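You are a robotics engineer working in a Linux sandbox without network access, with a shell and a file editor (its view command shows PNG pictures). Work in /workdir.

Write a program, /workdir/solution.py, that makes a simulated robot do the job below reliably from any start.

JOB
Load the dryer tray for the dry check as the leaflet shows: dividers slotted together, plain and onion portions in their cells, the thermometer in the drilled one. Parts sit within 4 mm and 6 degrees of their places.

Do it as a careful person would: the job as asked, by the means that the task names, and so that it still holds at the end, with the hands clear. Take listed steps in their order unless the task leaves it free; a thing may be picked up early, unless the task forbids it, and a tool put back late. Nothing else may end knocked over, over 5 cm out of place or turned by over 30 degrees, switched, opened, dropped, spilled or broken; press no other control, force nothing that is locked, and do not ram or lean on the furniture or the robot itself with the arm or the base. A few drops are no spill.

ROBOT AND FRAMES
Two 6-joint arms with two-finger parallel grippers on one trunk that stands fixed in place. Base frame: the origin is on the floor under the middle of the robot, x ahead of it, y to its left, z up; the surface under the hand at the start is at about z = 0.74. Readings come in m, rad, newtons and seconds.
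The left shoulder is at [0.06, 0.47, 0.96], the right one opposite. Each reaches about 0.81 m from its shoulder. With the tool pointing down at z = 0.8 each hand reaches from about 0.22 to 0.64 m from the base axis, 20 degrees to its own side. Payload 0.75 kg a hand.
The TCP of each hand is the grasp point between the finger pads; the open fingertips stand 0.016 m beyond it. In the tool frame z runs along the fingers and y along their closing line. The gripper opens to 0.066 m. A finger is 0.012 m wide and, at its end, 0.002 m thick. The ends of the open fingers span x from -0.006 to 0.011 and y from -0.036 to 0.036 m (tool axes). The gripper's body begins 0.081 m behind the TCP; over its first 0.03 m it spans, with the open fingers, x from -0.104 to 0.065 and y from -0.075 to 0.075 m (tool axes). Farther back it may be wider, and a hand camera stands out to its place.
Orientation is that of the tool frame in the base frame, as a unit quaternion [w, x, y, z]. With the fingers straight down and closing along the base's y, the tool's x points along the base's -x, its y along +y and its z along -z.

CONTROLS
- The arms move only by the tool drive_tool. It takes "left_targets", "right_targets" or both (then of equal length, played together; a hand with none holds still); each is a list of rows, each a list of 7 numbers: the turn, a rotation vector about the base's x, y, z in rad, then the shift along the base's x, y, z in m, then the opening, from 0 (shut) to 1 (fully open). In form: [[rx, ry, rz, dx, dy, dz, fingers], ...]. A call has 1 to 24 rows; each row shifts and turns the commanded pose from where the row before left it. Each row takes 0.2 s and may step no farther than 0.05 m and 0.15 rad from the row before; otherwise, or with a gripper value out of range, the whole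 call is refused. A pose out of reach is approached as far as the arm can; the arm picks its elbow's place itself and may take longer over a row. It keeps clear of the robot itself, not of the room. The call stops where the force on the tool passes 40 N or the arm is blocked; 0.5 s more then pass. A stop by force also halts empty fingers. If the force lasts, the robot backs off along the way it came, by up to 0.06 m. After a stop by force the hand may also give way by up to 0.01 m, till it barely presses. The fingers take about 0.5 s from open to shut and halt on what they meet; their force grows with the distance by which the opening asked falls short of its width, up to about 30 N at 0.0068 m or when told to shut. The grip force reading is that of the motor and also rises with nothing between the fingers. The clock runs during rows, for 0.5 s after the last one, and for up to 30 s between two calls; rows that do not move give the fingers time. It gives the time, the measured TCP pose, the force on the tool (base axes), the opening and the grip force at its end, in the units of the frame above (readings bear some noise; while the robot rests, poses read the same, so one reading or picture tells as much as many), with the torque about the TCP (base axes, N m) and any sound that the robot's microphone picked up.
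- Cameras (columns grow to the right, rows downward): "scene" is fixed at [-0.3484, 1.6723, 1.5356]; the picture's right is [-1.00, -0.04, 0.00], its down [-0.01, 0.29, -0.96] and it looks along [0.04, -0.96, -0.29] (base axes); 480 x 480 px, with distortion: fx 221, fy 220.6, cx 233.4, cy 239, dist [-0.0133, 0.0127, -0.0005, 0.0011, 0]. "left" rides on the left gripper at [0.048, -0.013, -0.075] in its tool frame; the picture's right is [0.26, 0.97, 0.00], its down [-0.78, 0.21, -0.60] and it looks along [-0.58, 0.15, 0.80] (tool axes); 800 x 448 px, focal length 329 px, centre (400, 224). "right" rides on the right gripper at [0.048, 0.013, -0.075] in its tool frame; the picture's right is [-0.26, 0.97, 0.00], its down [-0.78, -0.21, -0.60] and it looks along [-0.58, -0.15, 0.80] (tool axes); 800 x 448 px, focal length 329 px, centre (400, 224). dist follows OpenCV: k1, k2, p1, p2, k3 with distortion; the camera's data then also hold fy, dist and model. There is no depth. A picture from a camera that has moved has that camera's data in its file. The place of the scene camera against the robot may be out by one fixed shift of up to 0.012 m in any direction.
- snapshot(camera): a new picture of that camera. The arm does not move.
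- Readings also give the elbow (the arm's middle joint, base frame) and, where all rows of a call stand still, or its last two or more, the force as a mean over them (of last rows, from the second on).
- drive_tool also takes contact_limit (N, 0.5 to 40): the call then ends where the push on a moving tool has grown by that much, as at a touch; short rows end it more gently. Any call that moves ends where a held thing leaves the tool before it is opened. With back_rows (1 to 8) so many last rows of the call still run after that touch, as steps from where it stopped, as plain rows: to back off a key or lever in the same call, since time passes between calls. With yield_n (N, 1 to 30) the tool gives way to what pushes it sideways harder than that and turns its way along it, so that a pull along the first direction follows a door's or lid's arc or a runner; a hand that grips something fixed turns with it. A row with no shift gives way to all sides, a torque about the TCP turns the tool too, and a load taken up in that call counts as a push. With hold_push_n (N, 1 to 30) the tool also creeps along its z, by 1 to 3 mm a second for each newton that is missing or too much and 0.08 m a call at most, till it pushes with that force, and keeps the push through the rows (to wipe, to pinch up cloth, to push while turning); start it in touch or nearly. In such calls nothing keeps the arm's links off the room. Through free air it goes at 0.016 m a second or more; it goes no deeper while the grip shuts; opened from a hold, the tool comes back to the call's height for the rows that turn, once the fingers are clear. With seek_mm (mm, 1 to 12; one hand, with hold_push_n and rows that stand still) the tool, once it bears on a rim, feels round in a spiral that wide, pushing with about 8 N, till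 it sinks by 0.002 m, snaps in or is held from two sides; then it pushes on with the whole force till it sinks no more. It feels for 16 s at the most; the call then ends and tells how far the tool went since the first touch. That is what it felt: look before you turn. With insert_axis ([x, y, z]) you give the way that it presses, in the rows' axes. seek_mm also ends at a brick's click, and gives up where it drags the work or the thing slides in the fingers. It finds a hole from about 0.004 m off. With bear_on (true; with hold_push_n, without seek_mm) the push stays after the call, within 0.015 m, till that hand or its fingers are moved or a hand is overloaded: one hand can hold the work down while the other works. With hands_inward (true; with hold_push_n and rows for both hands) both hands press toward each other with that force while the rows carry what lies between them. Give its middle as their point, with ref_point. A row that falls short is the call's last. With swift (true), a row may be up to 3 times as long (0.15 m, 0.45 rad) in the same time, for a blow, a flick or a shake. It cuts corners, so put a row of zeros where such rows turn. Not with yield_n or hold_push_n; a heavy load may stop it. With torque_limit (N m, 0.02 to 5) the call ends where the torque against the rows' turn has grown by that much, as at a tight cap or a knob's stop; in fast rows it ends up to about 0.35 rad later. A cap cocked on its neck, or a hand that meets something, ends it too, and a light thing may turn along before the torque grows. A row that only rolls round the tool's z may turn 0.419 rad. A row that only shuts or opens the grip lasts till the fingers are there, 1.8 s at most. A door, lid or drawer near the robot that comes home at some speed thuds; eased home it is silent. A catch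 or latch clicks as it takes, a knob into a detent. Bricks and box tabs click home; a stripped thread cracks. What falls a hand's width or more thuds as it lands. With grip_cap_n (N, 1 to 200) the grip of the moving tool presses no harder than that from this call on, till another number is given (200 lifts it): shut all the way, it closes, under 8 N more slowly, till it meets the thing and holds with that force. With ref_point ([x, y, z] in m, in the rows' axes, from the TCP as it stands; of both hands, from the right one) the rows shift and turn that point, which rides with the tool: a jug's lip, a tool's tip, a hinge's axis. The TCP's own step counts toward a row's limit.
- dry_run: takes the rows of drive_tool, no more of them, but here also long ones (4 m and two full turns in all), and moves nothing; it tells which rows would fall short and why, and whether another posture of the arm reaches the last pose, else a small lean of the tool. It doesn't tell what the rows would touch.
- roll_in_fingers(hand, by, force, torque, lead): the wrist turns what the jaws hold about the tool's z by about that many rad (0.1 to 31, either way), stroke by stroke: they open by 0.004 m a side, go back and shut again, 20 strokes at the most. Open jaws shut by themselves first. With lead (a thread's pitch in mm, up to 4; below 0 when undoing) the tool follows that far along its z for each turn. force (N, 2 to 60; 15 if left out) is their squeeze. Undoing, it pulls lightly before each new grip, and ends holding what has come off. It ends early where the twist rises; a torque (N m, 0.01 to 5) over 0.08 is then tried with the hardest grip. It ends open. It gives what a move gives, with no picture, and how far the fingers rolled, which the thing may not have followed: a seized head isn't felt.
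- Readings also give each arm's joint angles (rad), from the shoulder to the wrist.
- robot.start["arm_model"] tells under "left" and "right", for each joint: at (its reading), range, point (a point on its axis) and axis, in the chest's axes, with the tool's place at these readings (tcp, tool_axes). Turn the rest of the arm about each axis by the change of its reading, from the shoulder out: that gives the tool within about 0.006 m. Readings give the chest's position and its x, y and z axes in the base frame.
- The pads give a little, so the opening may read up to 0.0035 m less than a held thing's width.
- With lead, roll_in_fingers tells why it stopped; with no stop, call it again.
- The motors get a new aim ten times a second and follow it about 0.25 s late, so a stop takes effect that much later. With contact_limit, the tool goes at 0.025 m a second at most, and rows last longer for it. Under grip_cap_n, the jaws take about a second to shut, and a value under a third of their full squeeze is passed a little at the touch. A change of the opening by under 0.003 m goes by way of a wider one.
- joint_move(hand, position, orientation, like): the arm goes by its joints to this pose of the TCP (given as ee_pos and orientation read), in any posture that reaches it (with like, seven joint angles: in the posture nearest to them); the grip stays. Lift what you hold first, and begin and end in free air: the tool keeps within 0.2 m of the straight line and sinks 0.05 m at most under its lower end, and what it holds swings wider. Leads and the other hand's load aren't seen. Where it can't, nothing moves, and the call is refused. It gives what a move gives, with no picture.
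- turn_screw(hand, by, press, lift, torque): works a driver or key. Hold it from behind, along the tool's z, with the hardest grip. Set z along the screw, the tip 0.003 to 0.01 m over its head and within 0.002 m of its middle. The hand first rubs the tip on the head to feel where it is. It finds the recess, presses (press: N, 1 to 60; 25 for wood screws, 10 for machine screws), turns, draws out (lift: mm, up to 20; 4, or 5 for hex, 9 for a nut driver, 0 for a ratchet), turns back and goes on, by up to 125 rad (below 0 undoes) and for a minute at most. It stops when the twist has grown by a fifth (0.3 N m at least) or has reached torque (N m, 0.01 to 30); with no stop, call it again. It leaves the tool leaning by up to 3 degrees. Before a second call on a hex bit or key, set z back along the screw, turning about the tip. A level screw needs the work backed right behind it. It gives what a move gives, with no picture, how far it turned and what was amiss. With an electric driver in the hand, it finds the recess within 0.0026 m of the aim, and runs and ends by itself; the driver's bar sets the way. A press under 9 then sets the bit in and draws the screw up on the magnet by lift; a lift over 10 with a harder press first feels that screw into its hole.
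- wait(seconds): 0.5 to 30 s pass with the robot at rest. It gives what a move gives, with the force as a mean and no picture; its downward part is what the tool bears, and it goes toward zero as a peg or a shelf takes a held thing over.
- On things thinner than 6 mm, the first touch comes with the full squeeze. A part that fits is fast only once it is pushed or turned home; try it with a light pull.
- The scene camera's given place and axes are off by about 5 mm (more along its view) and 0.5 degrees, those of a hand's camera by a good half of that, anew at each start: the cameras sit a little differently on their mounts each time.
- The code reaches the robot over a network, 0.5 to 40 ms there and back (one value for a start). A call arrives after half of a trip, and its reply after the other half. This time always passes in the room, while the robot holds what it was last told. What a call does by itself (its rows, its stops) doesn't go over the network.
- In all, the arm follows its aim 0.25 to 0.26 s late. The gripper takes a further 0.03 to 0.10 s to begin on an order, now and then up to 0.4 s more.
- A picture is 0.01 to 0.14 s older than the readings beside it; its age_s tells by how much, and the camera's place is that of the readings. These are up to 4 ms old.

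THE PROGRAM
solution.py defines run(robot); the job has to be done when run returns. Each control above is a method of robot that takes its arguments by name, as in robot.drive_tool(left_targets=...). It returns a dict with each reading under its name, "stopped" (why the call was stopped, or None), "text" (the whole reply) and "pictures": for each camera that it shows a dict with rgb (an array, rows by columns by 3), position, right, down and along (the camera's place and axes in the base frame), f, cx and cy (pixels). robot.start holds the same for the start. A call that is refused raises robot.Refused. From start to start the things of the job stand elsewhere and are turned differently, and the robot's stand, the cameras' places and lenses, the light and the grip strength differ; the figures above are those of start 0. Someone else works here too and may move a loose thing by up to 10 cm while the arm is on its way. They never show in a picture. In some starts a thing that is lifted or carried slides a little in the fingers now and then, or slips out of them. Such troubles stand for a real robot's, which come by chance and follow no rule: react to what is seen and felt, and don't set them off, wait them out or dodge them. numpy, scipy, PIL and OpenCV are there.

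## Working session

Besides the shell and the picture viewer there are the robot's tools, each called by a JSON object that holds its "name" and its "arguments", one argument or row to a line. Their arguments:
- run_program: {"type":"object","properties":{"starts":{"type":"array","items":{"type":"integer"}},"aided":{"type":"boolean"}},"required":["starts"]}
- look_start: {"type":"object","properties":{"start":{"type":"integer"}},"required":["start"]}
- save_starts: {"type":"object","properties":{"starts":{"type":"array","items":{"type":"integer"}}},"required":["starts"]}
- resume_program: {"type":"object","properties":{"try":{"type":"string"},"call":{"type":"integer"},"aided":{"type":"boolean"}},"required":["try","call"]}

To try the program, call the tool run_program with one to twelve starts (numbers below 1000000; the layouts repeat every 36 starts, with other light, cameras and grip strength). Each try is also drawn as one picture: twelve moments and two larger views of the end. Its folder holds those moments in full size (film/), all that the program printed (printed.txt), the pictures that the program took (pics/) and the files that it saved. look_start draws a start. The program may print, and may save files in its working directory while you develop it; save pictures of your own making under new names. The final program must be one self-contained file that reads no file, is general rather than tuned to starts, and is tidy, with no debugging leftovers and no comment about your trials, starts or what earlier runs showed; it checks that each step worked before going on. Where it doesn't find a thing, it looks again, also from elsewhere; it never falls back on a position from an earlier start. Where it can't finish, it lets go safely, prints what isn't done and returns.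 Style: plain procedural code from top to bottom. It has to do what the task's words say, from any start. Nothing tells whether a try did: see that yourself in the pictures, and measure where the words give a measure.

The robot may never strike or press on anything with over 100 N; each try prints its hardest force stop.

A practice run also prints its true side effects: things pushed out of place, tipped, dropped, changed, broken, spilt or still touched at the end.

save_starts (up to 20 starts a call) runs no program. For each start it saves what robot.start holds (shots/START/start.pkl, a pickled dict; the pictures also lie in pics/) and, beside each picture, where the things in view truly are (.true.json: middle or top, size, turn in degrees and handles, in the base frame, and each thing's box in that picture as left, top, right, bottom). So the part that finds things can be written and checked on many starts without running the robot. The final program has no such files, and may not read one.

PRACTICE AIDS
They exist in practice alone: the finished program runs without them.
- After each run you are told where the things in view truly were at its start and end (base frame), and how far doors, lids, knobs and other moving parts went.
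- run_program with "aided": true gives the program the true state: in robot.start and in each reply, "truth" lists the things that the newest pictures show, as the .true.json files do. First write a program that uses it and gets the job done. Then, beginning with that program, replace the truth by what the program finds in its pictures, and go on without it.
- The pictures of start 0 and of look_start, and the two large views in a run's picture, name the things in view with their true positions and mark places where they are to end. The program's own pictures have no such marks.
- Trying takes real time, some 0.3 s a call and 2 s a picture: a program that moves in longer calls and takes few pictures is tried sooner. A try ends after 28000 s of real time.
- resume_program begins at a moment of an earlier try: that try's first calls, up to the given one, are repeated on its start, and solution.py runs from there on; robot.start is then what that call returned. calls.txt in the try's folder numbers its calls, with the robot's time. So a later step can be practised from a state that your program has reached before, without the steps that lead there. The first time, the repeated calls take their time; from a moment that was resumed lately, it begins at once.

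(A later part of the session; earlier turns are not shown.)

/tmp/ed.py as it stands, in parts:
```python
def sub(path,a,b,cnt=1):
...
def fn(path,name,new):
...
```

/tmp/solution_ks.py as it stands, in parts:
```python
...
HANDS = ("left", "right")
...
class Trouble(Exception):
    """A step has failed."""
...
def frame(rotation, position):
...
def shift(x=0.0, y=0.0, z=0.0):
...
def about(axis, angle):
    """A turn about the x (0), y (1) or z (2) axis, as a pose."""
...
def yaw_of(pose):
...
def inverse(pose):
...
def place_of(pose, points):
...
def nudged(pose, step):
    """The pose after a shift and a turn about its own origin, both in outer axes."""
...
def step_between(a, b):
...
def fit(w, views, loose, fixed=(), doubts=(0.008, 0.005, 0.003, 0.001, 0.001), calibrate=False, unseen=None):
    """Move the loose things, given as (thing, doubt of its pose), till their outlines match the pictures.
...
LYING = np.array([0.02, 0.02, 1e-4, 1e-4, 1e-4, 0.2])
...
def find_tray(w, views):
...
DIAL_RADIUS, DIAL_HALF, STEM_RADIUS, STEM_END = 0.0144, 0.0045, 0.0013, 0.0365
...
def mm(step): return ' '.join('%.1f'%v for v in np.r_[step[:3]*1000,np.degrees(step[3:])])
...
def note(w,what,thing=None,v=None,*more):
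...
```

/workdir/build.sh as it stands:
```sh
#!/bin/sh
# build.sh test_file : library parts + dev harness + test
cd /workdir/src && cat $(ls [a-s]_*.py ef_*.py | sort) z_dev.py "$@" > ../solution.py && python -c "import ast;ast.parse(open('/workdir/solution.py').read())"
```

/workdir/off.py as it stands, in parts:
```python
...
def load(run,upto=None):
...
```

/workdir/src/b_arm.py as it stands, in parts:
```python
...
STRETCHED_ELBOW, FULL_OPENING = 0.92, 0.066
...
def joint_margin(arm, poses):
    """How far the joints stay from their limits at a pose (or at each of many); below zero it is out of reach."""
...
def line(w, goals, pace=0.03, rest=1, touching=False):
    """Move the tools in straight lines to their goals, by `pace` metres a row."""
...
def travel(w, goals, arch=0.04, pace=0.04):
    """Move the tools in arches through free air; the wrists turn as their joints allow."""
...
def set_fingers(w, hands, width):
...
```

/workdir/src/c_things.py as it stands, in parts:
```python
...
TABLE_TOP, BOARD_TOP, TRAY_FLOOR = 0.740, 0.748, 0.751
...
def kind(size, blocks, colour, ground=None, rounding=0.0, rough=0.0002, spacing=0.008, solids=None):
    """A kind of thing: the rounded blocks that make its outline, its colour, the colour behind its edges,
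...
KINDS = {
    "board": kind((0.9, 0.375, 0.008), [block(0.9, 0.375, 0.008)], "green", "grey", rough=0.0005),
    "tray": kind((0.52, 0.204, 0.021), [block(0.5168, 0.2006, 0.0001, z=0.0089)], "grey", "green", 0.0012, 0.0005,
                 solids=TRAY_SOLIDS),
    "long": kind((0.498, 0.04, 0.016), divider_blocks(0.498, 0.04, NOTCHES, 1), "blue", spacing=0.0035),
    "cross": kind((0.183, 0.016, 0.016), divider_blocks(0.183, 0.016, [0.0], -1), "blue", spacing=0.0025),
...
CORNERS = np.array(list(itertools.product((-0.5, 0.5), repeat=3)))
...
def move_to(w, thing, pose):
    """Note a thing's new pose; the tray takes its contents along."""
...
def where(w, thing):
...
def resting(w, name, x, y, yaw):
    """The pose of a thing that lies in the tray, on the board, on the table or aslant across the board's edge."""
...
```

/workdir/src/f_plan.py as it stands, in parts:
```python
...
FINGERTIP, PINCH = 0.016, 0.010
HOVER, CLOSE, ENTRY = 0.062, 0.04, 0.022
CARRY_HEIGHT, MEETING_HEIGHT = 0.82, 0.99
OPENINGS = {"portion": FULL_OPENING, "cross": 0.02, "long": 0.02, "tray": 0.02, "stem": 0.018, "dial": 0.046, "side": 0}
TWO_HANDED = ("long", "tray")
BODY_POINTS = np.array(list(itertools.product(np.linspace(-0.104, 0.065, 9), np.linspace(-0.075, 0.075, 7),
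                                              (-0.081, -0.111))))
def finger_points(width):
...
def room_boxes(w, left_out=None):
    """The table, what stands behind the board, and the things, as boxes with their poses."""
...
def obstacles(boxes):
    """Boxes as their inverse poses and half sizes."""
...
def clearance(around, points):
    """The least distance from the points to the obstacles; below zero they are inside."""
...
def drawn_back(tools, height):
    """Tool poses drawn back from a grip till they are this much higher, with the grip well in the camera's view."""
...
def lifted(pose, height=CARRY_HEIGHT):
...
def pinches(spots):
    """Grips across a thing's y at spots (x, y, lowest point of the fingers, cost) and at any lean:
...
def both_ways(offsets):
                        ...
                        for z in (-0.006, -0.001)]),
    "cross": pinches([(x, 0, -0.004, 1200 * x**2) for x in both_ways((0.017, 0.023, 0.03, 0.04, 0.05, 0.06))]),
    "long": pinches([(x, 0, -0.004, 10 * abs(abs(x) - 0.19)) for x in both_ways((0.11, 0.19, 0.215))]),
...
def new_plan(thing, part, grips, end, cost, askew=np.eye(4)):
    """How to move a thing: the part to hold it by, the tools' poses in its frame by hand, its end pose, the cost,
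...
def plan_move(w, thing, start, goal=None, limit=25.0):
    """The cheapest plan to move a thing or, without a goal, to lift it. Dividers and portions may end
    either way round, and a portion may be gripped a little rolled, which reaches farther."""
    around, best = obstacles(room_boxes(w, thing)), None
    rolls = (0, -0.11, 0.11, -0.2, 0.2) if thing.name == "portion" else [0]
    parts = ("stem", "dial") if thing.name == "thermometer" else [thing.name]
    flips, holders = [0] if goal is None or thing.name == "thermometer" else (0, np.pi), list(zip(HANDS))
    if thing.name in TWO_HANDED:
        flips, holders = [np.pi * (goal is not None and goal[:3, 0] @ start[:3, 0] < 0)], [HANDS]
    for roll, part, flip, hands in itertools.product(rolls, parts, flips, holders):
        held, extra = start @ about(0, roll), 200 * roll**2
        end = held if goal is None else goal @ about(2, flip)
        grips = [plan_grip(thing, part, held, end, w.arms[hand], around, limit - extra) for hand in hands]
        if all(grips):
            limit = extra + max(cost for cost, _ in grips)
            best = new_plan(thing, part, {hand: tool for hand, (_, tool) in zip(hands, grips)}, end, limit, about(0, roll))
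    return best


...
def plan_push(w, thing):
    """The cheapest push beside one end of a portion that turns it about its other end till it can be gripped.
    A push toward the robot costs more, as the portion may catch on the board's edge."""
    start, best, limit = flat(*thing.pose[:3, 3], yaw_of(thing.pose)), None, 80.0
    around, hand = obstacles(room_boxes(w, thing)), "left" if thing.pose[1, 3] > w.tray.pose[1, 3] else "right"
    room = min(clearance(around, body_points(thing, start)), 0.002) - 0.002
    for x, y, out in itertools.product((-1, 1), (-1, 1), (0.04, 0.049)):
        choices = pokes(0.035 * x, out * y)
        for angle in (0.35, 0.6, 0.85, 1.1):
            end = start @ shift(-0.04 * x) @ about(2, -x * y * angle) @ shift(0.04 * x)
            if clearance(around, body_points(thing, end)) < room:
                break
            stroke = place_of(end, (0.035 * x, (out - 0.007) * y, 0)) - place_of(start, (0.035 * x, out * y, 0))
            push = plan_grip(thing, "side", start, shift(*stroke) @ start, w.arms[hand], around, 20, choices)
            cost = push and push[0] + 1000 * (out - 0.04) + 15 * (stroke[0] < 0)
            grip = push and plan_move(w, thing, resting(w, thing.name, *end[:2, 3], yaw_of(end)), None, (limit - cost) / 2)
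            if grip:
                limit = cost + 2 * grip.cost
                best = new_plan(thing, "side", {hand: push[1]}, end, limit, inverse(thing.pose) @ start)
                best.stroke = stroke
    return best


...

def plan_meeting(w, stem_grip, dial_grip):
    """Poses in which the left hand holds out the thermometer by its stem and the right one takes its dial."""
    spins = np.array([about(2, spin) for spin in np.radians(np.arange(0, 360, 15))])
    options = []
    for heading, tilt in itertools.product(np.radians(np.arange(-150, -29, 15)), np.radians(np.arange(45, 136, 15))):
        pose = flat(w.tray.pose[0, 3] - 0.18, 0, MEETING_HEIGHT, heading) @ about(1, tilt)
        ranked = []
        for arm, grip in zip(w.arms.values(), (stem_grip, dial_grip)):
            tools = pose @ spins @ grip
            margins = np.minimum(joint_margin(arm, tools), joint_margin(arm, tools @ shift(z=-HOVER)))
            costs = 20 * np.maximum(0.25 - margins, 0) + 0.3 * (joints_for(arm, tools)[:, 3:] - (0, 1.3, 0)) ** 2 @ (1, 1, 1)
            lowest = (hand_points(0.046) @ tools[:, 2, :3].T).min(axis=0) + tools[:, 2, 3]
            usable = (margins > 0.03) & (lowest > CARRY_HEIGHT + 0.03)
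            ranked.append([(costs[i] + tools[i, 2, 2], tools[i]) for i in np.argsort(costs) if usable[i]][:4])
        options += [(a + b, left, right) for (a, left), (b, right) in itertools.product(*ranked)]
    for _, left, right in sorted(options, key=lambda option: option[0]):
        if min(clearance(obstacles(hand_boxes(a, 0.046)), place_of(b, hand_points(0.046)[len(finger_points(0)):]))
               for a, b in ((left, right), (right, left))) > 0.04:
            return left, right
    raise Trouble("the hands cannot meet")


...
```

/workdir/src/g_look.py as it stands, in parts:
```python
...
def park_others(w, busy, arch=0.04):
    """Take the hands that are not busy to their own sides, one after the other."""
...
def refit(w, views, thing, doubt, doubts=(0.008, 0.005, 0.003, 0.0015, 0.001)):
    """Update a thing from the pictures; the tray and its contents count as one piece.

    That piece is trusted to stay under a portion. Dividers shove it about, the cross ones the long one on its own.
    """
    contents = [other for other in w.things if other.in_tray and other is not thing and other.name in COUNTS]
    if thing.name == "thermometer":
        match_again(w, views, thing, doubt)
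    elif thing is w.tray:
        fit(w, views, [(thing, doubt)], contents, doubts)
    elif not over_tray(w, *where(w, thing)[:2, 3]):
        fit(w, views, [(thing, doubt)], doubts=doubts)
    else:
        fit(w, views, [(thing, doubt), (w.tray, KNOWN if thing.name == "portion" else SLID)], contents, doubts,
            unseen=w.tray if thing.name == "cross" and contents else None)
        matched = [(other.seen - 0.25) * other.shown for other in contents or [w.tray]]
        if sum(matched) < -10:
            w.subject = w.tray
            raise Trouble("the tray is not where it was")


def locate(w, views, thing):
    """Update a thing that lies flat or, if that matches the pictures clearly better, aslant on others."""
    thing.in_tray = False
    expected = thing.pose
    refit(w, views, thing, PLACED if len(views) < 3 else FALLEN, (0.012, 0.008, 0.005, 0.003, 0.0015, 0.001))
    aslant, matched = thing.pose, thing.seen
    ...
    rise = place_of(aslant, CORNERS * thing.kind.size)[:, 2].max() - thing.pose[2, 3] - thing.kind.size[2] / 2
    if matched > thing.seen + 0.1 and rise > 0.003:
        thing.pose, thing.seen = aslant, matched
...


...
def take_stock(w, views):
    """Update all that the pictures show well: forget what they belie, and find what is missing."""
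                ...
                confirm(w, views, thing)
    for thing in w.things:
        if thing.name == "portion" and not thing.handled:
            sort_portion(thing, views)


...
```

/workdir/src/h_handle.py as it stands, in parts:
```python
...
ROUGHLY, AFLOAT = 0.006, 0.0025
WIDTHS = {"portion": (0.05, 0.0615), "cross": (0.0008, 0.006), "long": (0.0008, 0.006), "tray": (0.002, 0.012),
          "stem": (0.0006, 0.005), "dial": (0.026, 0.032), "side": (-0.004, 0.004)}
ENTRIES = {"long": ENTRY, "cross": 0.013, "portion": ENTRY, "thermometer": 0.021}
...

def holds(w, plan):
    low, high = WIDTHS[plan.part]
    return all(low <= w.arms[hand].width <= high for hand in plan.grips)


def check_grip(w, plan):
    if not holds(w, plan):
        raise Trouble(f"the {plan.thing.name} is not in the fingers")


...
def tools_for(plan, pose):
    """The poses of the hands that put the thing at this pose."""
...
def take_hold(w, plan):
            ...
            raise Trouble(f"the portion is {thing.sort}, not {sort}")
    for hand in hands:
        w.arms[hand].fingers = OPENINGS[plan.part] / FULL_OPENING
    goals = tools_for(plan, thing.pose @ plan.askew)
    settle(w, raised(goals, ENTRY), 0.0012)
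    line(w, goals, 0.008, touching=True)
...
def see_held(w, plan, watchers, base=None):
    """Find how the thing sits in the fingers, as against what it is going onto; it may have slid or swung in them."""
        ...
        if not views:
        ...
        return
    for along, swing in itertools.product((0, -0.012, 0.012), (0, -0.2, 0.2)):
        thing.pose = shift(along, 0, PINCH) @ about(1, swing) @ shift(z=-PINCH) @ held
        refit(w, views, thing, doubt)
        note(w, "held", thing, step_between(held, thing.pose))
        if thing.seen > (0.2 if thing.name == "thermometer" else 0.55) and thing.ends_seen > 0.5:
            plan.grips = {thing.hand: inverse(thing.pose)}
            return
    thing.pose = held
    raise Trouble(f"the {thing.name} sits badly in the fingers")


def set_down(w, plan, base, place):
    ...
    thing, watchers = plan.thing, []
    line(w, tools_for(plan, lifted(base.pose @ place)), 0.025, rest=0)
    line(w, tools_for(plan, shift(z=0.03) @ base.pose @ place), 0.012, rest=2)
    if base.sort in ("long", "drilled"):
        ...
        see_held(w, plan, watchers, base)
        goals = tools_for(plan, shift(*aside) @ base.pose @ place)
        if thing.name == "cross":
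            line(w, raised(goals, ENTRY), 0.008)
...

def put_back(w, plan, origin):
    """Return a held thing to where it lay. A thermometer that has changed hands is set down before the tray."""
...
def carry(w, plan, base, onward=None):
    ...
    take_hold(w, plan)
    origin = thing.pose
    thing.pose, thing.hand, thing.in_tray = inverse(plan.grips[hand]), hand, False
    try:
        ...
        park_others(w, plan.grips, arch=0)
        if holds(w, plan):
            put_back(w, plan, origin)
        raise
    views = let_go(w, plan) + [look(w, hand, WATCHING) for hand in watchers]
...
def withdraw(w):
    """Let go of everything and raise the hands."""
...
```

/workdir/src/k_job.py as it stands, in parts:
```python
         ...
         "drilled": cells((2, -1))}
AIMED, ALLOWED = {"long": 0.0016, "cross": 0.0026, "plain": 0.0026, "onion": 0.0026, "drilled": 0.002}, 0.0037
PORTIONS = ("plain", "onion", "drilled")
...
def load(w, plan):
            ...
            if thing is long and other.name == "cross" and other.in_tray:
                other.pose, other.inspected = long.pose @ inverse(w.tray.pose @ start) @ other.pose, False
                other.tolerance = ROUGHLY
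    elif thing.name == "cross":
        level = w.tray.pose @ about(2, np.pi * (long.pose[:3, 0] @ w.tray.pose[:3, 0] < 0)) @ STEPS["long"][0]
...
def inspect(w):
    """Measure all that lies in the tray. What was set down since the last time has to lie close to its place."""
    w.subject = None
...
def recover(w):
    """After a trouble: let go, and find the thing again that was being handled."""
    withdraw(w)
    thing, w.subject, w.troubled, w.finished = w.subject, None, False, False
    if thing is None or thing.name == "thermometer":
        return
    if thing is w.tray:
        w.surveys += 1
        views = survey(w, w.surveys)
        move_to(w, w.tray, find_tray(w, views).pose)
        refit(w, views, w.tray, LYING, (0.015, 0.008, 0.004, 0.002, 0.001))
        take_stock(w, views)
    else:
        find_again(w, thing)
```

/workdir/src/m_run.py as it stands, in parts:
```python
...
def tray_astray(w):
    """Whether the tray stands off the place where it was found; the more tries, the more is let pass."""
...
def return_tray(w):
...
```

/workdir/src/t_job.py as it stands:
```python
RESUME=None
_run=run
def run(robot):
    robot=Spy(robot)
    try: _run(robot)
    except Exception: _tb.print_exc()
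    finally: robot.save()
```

```bash
cd /workdir && PYTHONPATH=. python - <<'E'
from ed import *
# 1 tray
sub('g_look.py','''        fit(w, views, [(thing, doubt)], contents, doubts)
    elif not''','''        fit(w, views, [(thing, doubt)], contents, doubts)
        pooled = sum(other.seen * other.shown for other in contents) / (30 + sum(other.shown for other in contents))
        thing.seen, thing.ends_seen = max(thing.seen, pooled), max(thing.ends_seen, pooled)
    elif not''')
sub('k_job.py','''        move_to(w, w.tray, find_tray(w, views).pose)
        refit(w, views, w.tray, LYING, (0.015, 0.008, 0.004, 0.002, 0.001))
        take_stock(w, views)
''','''        refit(w, views, w.tray, LYING, (0.015, 0.008, 0.004, 0.002, 0.001))
        if w.tray.seen < 0.45:
            move_to(w, w.tray, find_tray(w, views).pose)
            refit(w, views, w.tray, LYING, (0.015, 0.008, 0.004, 0.002, 0.001))
        take_stock(w, views)
''')
# 2 flips
sub('f_plan.py','''    flips, holders = [0] if goal is None or thing.name == "thermometer" else (0, np.pi), list(zip(HANDS))
    if thing.name in TWO_HANDED:
        flips, holders = [np.pi * (goal is not None and goal[:3, 0] @ start[:3, 0] < 0)], [HANDS]
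''','''    holders, flips = [HANDS] if thing.name in TWO_HANDED else list(zip(HANDS)), (0, np.pi)
    if goal is None or thing.name == "thermometer":
        flips = [0]
    elif thing.name in TWO_HANDED or np.linalg.norm(goal[:3, 3] - start[:3, 3]) < 0.02 and abs(goal[:3, 0] @ start[:3, 0]) > 0.8:
        flips = [np.pi * (goal[:3, 0] @ start[:3, 0] < 0)]
''')
# 3 let_go
sub('h_handle.py','''    for hand in hands:
        w.arms[hand].fingers = 1.0
    line(w, {hand: drawn_back(tool, HOVER) for hand, tool in tools.items()}, 0.02, rest=3)
    return''','''    line(w, {hand: drawn_back(tool, HOVER) for hand, tool in tools.items()}, 0.02, rest=1)
    set_fingers(w, hands, FULL_OPENING)
    return''')
# 4 tolerances
sub('k_job.py','''    """Measure all that lies in the tray. What was set down since the last time has to lie close to its place."""''',
'''    """Measure all that lies in the tray. What was set down since the last time has to lie close to its place,
    but dividers are left alone within the job's limits once portions lie between them."""''')
sub('k_job.py','''    for thing in w.things:
        if thing.sort in AIMED:
            thing.tolerance = ALLOWED if thing.inspected else min(AIMED[thing.sort] + 0.0003 * thing.handled, ALLOWED)
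''','''    filled = any(thing.name == "portion" and thing.in_tray for thing in w.things)
    for thing in w.things:
        if thing.sort in AIMED:
            fresh = thing.tolerance == ROUGHLY and (thing.name == "portion" or not filled)
            thing.tolerance = min(AIMED[thing.sort] + 0.0003 * thing.handled, ALLOWED) if fresh else ALLOWED
''')
sub('k_job.py','"long": 0.0016','"long": 0.0018')
# 5
sub('k_job.py','''                other.pose, other.inspected = long.pose @ inverse(w.tray.pose @ start) @ other.pose, False
                other.tolerance = ROUGHLY
''','''                moved = long.pose @ inverse(w.tray.pose @ start) @ other.pose
                other.pose = resting(w, "cross", *moved[:2, 3], yaw_of(moved))
                other.inspected, other.tolerance = False, ROUGHLY
''')
sub('g_look.py','rise > 0.003','rise > 0.005')
# 6
sub('h_handle.py','"dial": (0.026, 0.032)','"dial": (0.012, 0.032)')
sub('f_plan.py','''if usable[i]][:4])
        options += [(a + b, left, right) for (a, left), (b, right) in itertools.product(*ranked)]
''','''if usable[i]][:6])
        options += [(a + b + 600 * max(0, 0.008 - finger_gap(left, right)), left, right)
                    for (a, left), (b, right) in itertools.product(*ranked)]
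''')
sub('f_plan.py','def plan_meeting(','''def finger_gap(left, right):
    """How near the fingers that hold the stem come to those that take the dial."""
    others = place_of(right, np.vstack([finger_points(2 * DIAL_RADIUS), finger_points(OPENINGS["dial"])]))
    return np.linalg.norm(place_of(left, finger_points(2 * STEM_RADIUS))[:, None] - others, axis=2).min()


def plan_meeting(''')
# 8
sub('f_plan.py','''pinches([(x, 0, -0.004, 1200 * x**2) for x in both_ways((0.017, 0.023, 0.03, 0.04, 0.05, 0.06))]),''',
'''pinches([(x, 0, z, 1200 * x**2 + 450 * (z + 0.004)) for x in both_ways((0.017, 0.023, 0.03, 0.04, 0.05, 0.06))
                      for z in (-0.004, 0.0015)]),''')
# 9
sub('f_plan.py','around, 20, choices)','around, 45, choices)')
sub('f_plan.py','CARRY_HEIGHT, MEETING_HEIGHT = 0.82, 0.99','CARRY_HEIGHT, MEETING_HEIGHT = 0.835, 0.99')
# 7
sub('h_handle.py','''    for along, swing in itertools.product((0, -0.012, 0.012), (0, -0.2, 0.2)):
        thing.pose = shift(along, 0, PINCH) @ about(1, swing) @ shift(z=-PINCH) @ held
        refit(w, views, thing, doubt)
        note(w, "held", thing, step_between(held, thing.pose))
        if thing.seen > (0.2 if thing.name == "thermometer" else 0.55) and thing.ends_seen > 0.5:
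            plan.grips = {thing.hand: inverse(thing.pose)}
            return
    thing.pose = held
    raise Trouble(f"the {thing.name} sits badly in the fingers")
''','''    enough, matches = 0.2 if thing.name == "thermometer" else 0.55, [(0.0, held)]
    for tried, (along, down, swing) in enumerate(SLIPS):
        thing.pose = shift(along, 0, PINCH + down) @ about(1, swing) @ shift(z=-PINCH) @ held
        refit(w, views, thing, doubt)
        matches.append((thing.seen * (thing.ends_seen > 0.5), thing.pose))
        if matches[-1][0] > enough * (1.35 if tried else 1):
            break
    thing.seen, thing.pose = max(matches, key=lambda match: match[0])
    note(w, "held", thing, step_between(held, thing.pose), tried)
    plan.grips = {thing.hand: inverse(thing.pose)}
    if thing.seen < enough:
        raise Trouble(f"the {thing.name} sits badly in the fingers")


def check_room(w, plan, goal):
    """See that the hands, as they now hold the thing, can still put it at the goal."""
    around = obstacles(room_boxes(w, plan.thing))
    for hand, tool in tools_for(plan, goal).items():
        if joint_margin(w.arms[hand], tool) < -0.06 or clearance(around, place_of(tool, BODY_POINTS)) < 0.002:
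            raise Trouble(f"the {plan.thing.name} has swung too far in the fingers")
''')
sub('h_handle.py','''

def holds(w''','''SLIPS = sorted(itertools.product((0, -0.012, 0.012), (0, 0.008, 0.015), (0, -0.2, 0.2, -0.45, 0.45)),
               key=lambda slip: np.abs(slip) @ (30, 20, 1))


def holds(w''')
sub('h_handle.py','''    line(w, tools_for(plan, lifted(base.pose @ place)), 0.025, rest=0)
''','''    line(w, tools_for(plan, lifted(base.pose @ place)), 0.025, rest=2)
    if thing.name in ("cross", "portion"):
        see_held(w, plan, [])
        check_room(w, plan, base.pose @ place)
''')
sub('h_handle.py','''        goals = tools_for(plan, shift(*aside) @ base.pose @ place)
''','''        check_room(w, plan, base.pose @ place)
        goals = tools_for(plan, shift(*aside) @ base.pose @ place)
''')
fn('h_handle.py','put_back','''
def lowest(thing, pose):
    return min(place_of(pose, (low + high) / 2 + CORNERS * (high - low))[:, 2].min() for low, high in thing.kind.solids)


def put_back(w, plan, origin, tools):
    """Return a held thing to where it lay and the tools took it, as deep as it now hangs in the fingers.
    A thermometer that has changed hands is set down before the tray."""
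    thing, held = plan.thing, where(w, plan.thing)
    line(w, tools_for(plan, lifted(held, max(held[2, 3], CARRY_HEIGHT))), 0.016)
    if thing.hand in tools:
        end = tools[thing.hand] @ thing.pose
        end = shift(z=lowest(thing, origin) - lowest(thing, end)) @ end
    else:
        end = frame(plan.end[:3, :3], (w.tray.pose[0, 3] - 0.18, -0.05, BOARD_TOP + STEM_END + 0.002))
    if thing.name == "thermometer":
        travel(w, tools_for(plan, lifted(end, MEETING_HEIGHT)), arch=0)
    for pose in (lifted(end), end):
        line(w, tools_for(plan, pose), 0.016, touching=True)
''')
sub('h_handle.py','''    origin = thing.pose
''','''    origin, tools = thing.pose, tools_for(plan, thing.pose)
''')
sub('h_handle.py','''        if holds(w, plan):
            put_back(w, plan, origin)
''','''        if any(w.arms[hand].width > WIDTHS["stem"][0] for hand in plan.grips):
            put_back(w, plan, origin, tools)
''')
fn('h_handle.py','holds','')
sub('h_handle.py','''    if not holds(w, plan):
''','''    low, high = WIDTHS[plan.part]
    if not all(low <= w.arms[hand].width <= high for hand in plan.grips):
''')
sub('m_run.py','''        withdraw(w)
        park_others(w, [])
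''','''        withdraw(w)
        if not w.finished and w.home is not None and tray_astray(w):
            return_tray(w)
        park_others(w, [])
''')
E
grep -n "holds(" src/*.py; sed -n 1,20p src/h_handle.py; ./build.sh t_job.py; export OMP_NUM_THREADS=1 OPENBLAS_NUM_THREADS=1; (timeout 550 python ks.py 6 14 15 0 3 7 > v/ks_a.txt 2>&1 &  timeout 550 python ks.py 1 2 4 5 8 9 10 11 12 13 16 17 > v/ks_b.txt 2>&1; wait); cat v/ks_a.txt v/ks_b.txt | cut -c1-330
```

```text
# ------------------------------------------------------------------ picking and placing

ROUGHLY, AFLOAT = 0.006, 0.0025
WIDTHS = {"portion": (0.05, 0.0615), "cross": (0.0008, 0.006), "long": (0.0008, 0.006), "tray": (0.002, 0.012),
          "stem": (0.0006, 0.005), "dial": (0.012, 0.032), "side": (-0.004, 0.004)}
ENTRIES = {"long": ENTRY, "cross": 0.013, "portion": ENTRY, "thermometer": 0.021}
TRIES = ((0, 0), (0, 0.0022), (0, -0.0022), (0.002, 0), (-0.002, 0))
SLIPS = sorted(itertools.product((0, -0.012, 0.012), (0, 0.008, 0.015), (0, -0.2, 0.2, -0.45, 0.45)),
               key=lambda slip: np.abs(slip) @ (30, 20, 1))


def check_grip(w, plan):
    low, high = WIDTHS[plan.part]
    if not all(low <= w.arms[hand].width <= high for hand in plan.grips):
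        raise Trouble(f"the {plan.thing.name} is not in the fingers")


def squared(grip, planned):
    """A tool's pose in a thing's frame, once the fingers have centred the thing and turned it square."""
    closing = planned[:3, 1]
6 [0.629 0.07 ] l>(0.59,0.07) [t -62] l cL4 cL cR cL [t -127] pL pL pL pL oR4 oR oR oR oR dR [t +189] 5s
14 [0.629 0.12 ] l>(0.57,0.12) [t -61] l cL cL [t -40] cR [t -43] cL7 pL pL pL pL [t -45] oR24 oR oR oR oR dR6 [t +189] 14s
15 [0.628 0.07 ] l>(0.59,0.07) [t -60] l cL4 cL cR cL [t -128] pL pL pL {push pL42 ->0.785 0.479 y-34 lean50 tip [ 0.035 -0.049  0.004]} pL12 oR4 oR oR oR {push oR17 ->0.709 -0.339 y-108 lean25 tip [-0.035 -0.04  -0.001]} oR8 dR [t +188] 22s
0 [ 0.579 -0.03 ] l cR [t -61] cL cR cL pL pL pL pL [t -78] oR oR oR oR oR dR [t +139] 5s
3 [0.579 0.07 ] l [t -61] cL cL cR cL pL pL pL [t -78] {push pL8 ->0.749 0.442 y159 lean40 tip [-0.035  0.04   0.003]} pL oR5 oR oR oR oR dR [t +139] 14s
7 [0.579 0.07 ] l [t -61] cL cL cR cL pL pL pL pL [t -78] oR5 oR oR oR oR dR [t +139] 9s
1 [0.578 0.02 ] l [t -60] cR cL cR cL pL pL pL pL [t -78] oR oR oR oR oR dR [t +138] 6s
2 [0.536 0.027] l cR cL cR cL pL pL pL pL [t -96] oR oR oR oR oR dR [t +96] 7s
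4 [0.578 0.02 ] l [t -58] cR cL cR cL pL pL pL pL oR>(0.35,-0.30) [t -80] oR oR oR oR oR dR [t +138] 10s
5 [0.529 0.02 ] l cR cL cR cL pL pL pL pL [t -89] oR oR oR oR oR dR [t +89] 7s
8 [0.529 0.02 ] l cR cL cR cL pL pL pL pL [t -59] oR3 oR oR oR oR dR [t +59] 7s
9 [0.528 0.12 ] l cL cL cR cL pL pL pL pL [t -88] oR19 oR oR oR oR dR [t +88] 7s
10 [0.536 0.024] l cR cL cR cL pL pL pL pL [t -96] oR oR oR oR oR dR [t +96] 6s
11 [ 0.578 -0.03 ] l cR [t -61] cL cR cL pL pL pL [t -77] {push pL15 ->0.747 0.292 y-163 lean45 tip [-0.035 -0.04   0.001]} pL8 oR oR oR oR oR dR [t +138] 10s
12 [0.579 0.07 ] l [t -60] cL cL cR cL pL pL pL pL [t -25] oR>(0.35,-0.25) [t -54] oR5 oR oR oR oR dR [t +139] 14s
13 [0.529 0.07 ] l cL cL cR cL pL pL pL pL [t -85] oR5 oR oR oR oR dR [t +85] 7s
16 [0.529 0.07 ] l cL cL cR cL pL pL pL [t -70] oR7 oR oR oR oR dR [t +70] 8s
17 [0.528 0.027] l cR cL cR cL pL pL pL pL [t -88] oR oR oR oR oR dR [t +88] 7s
```

```bash
cd /workdir && PYTHONPATH=. python - <<'E'
from ed import *
sub('h_handle.py','''        if any(w.arms[hand].width > WIDTHS["stem"][0] for hand in plan.grips):
            put_back(w, plan, origin, tools)
''','''        holding = [w.arms[hand].width > WIDTHS["stem"][0] for hand in plan.grips]
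        if all(holding):
            put_back(w, plan, origin, tools)
        elif any(holding):
            line(w, tools_for(plan, lifted(where(w, thing), TRAY_FLOOR + 0.032)), 0.016)
''')
sub('h_handle.py','BODY_POINTS)) < 0.002:','BODY_POINTS)) < 0:')
E
./build.sh t_job.py; export OMP_NUM_THREADS=1 OPENBLAS_NUM_THREADS=1; cat > sh1.py <<'E'
from off import *
w,(thing,views,T)=pickle.load(open('runs/029_start14/k_571_held.pkl','rb'))
for t in w.things: t.kind=S.KINDS[t.name]
st=np.array([17.6e-3,-.2e-3,7.8e-3,0,np.radians(16.8),0])
thing.pose=S.nudged(thing.pose,-st);held=thing.pose
vs=iter(views);S.look=lambda *a:next(vs)
plan=S.new_plan(thing,'portion',{thing.hand:S.inverse(held)},None,0)
t0=time.time()
try: S.see_held(w,plan,[])
except S.Trouble as e: print(e)
print(time.time()-t0,thing.seen,S.mm(S.step_between(held,thing.pose)),S.where(w,thing)[:3,3],np.degrees(np.arccos(S.where(w,thing)[2,2])))
print([ (x['centre'],x['tilt']) for x in T if np.linalg.norm(np.array(x['centre'])-S.where(w,thing)[:3,3])<.04])
E
python sh1.py
```

```text
3.6594653129577637 0.75 10.5 -0.5 18.8 -0.1 9.6 0.0 [0.394 0.126 0.771] 9.4160482828548
[([0.396, 0.122, 0.769], 9)]
```

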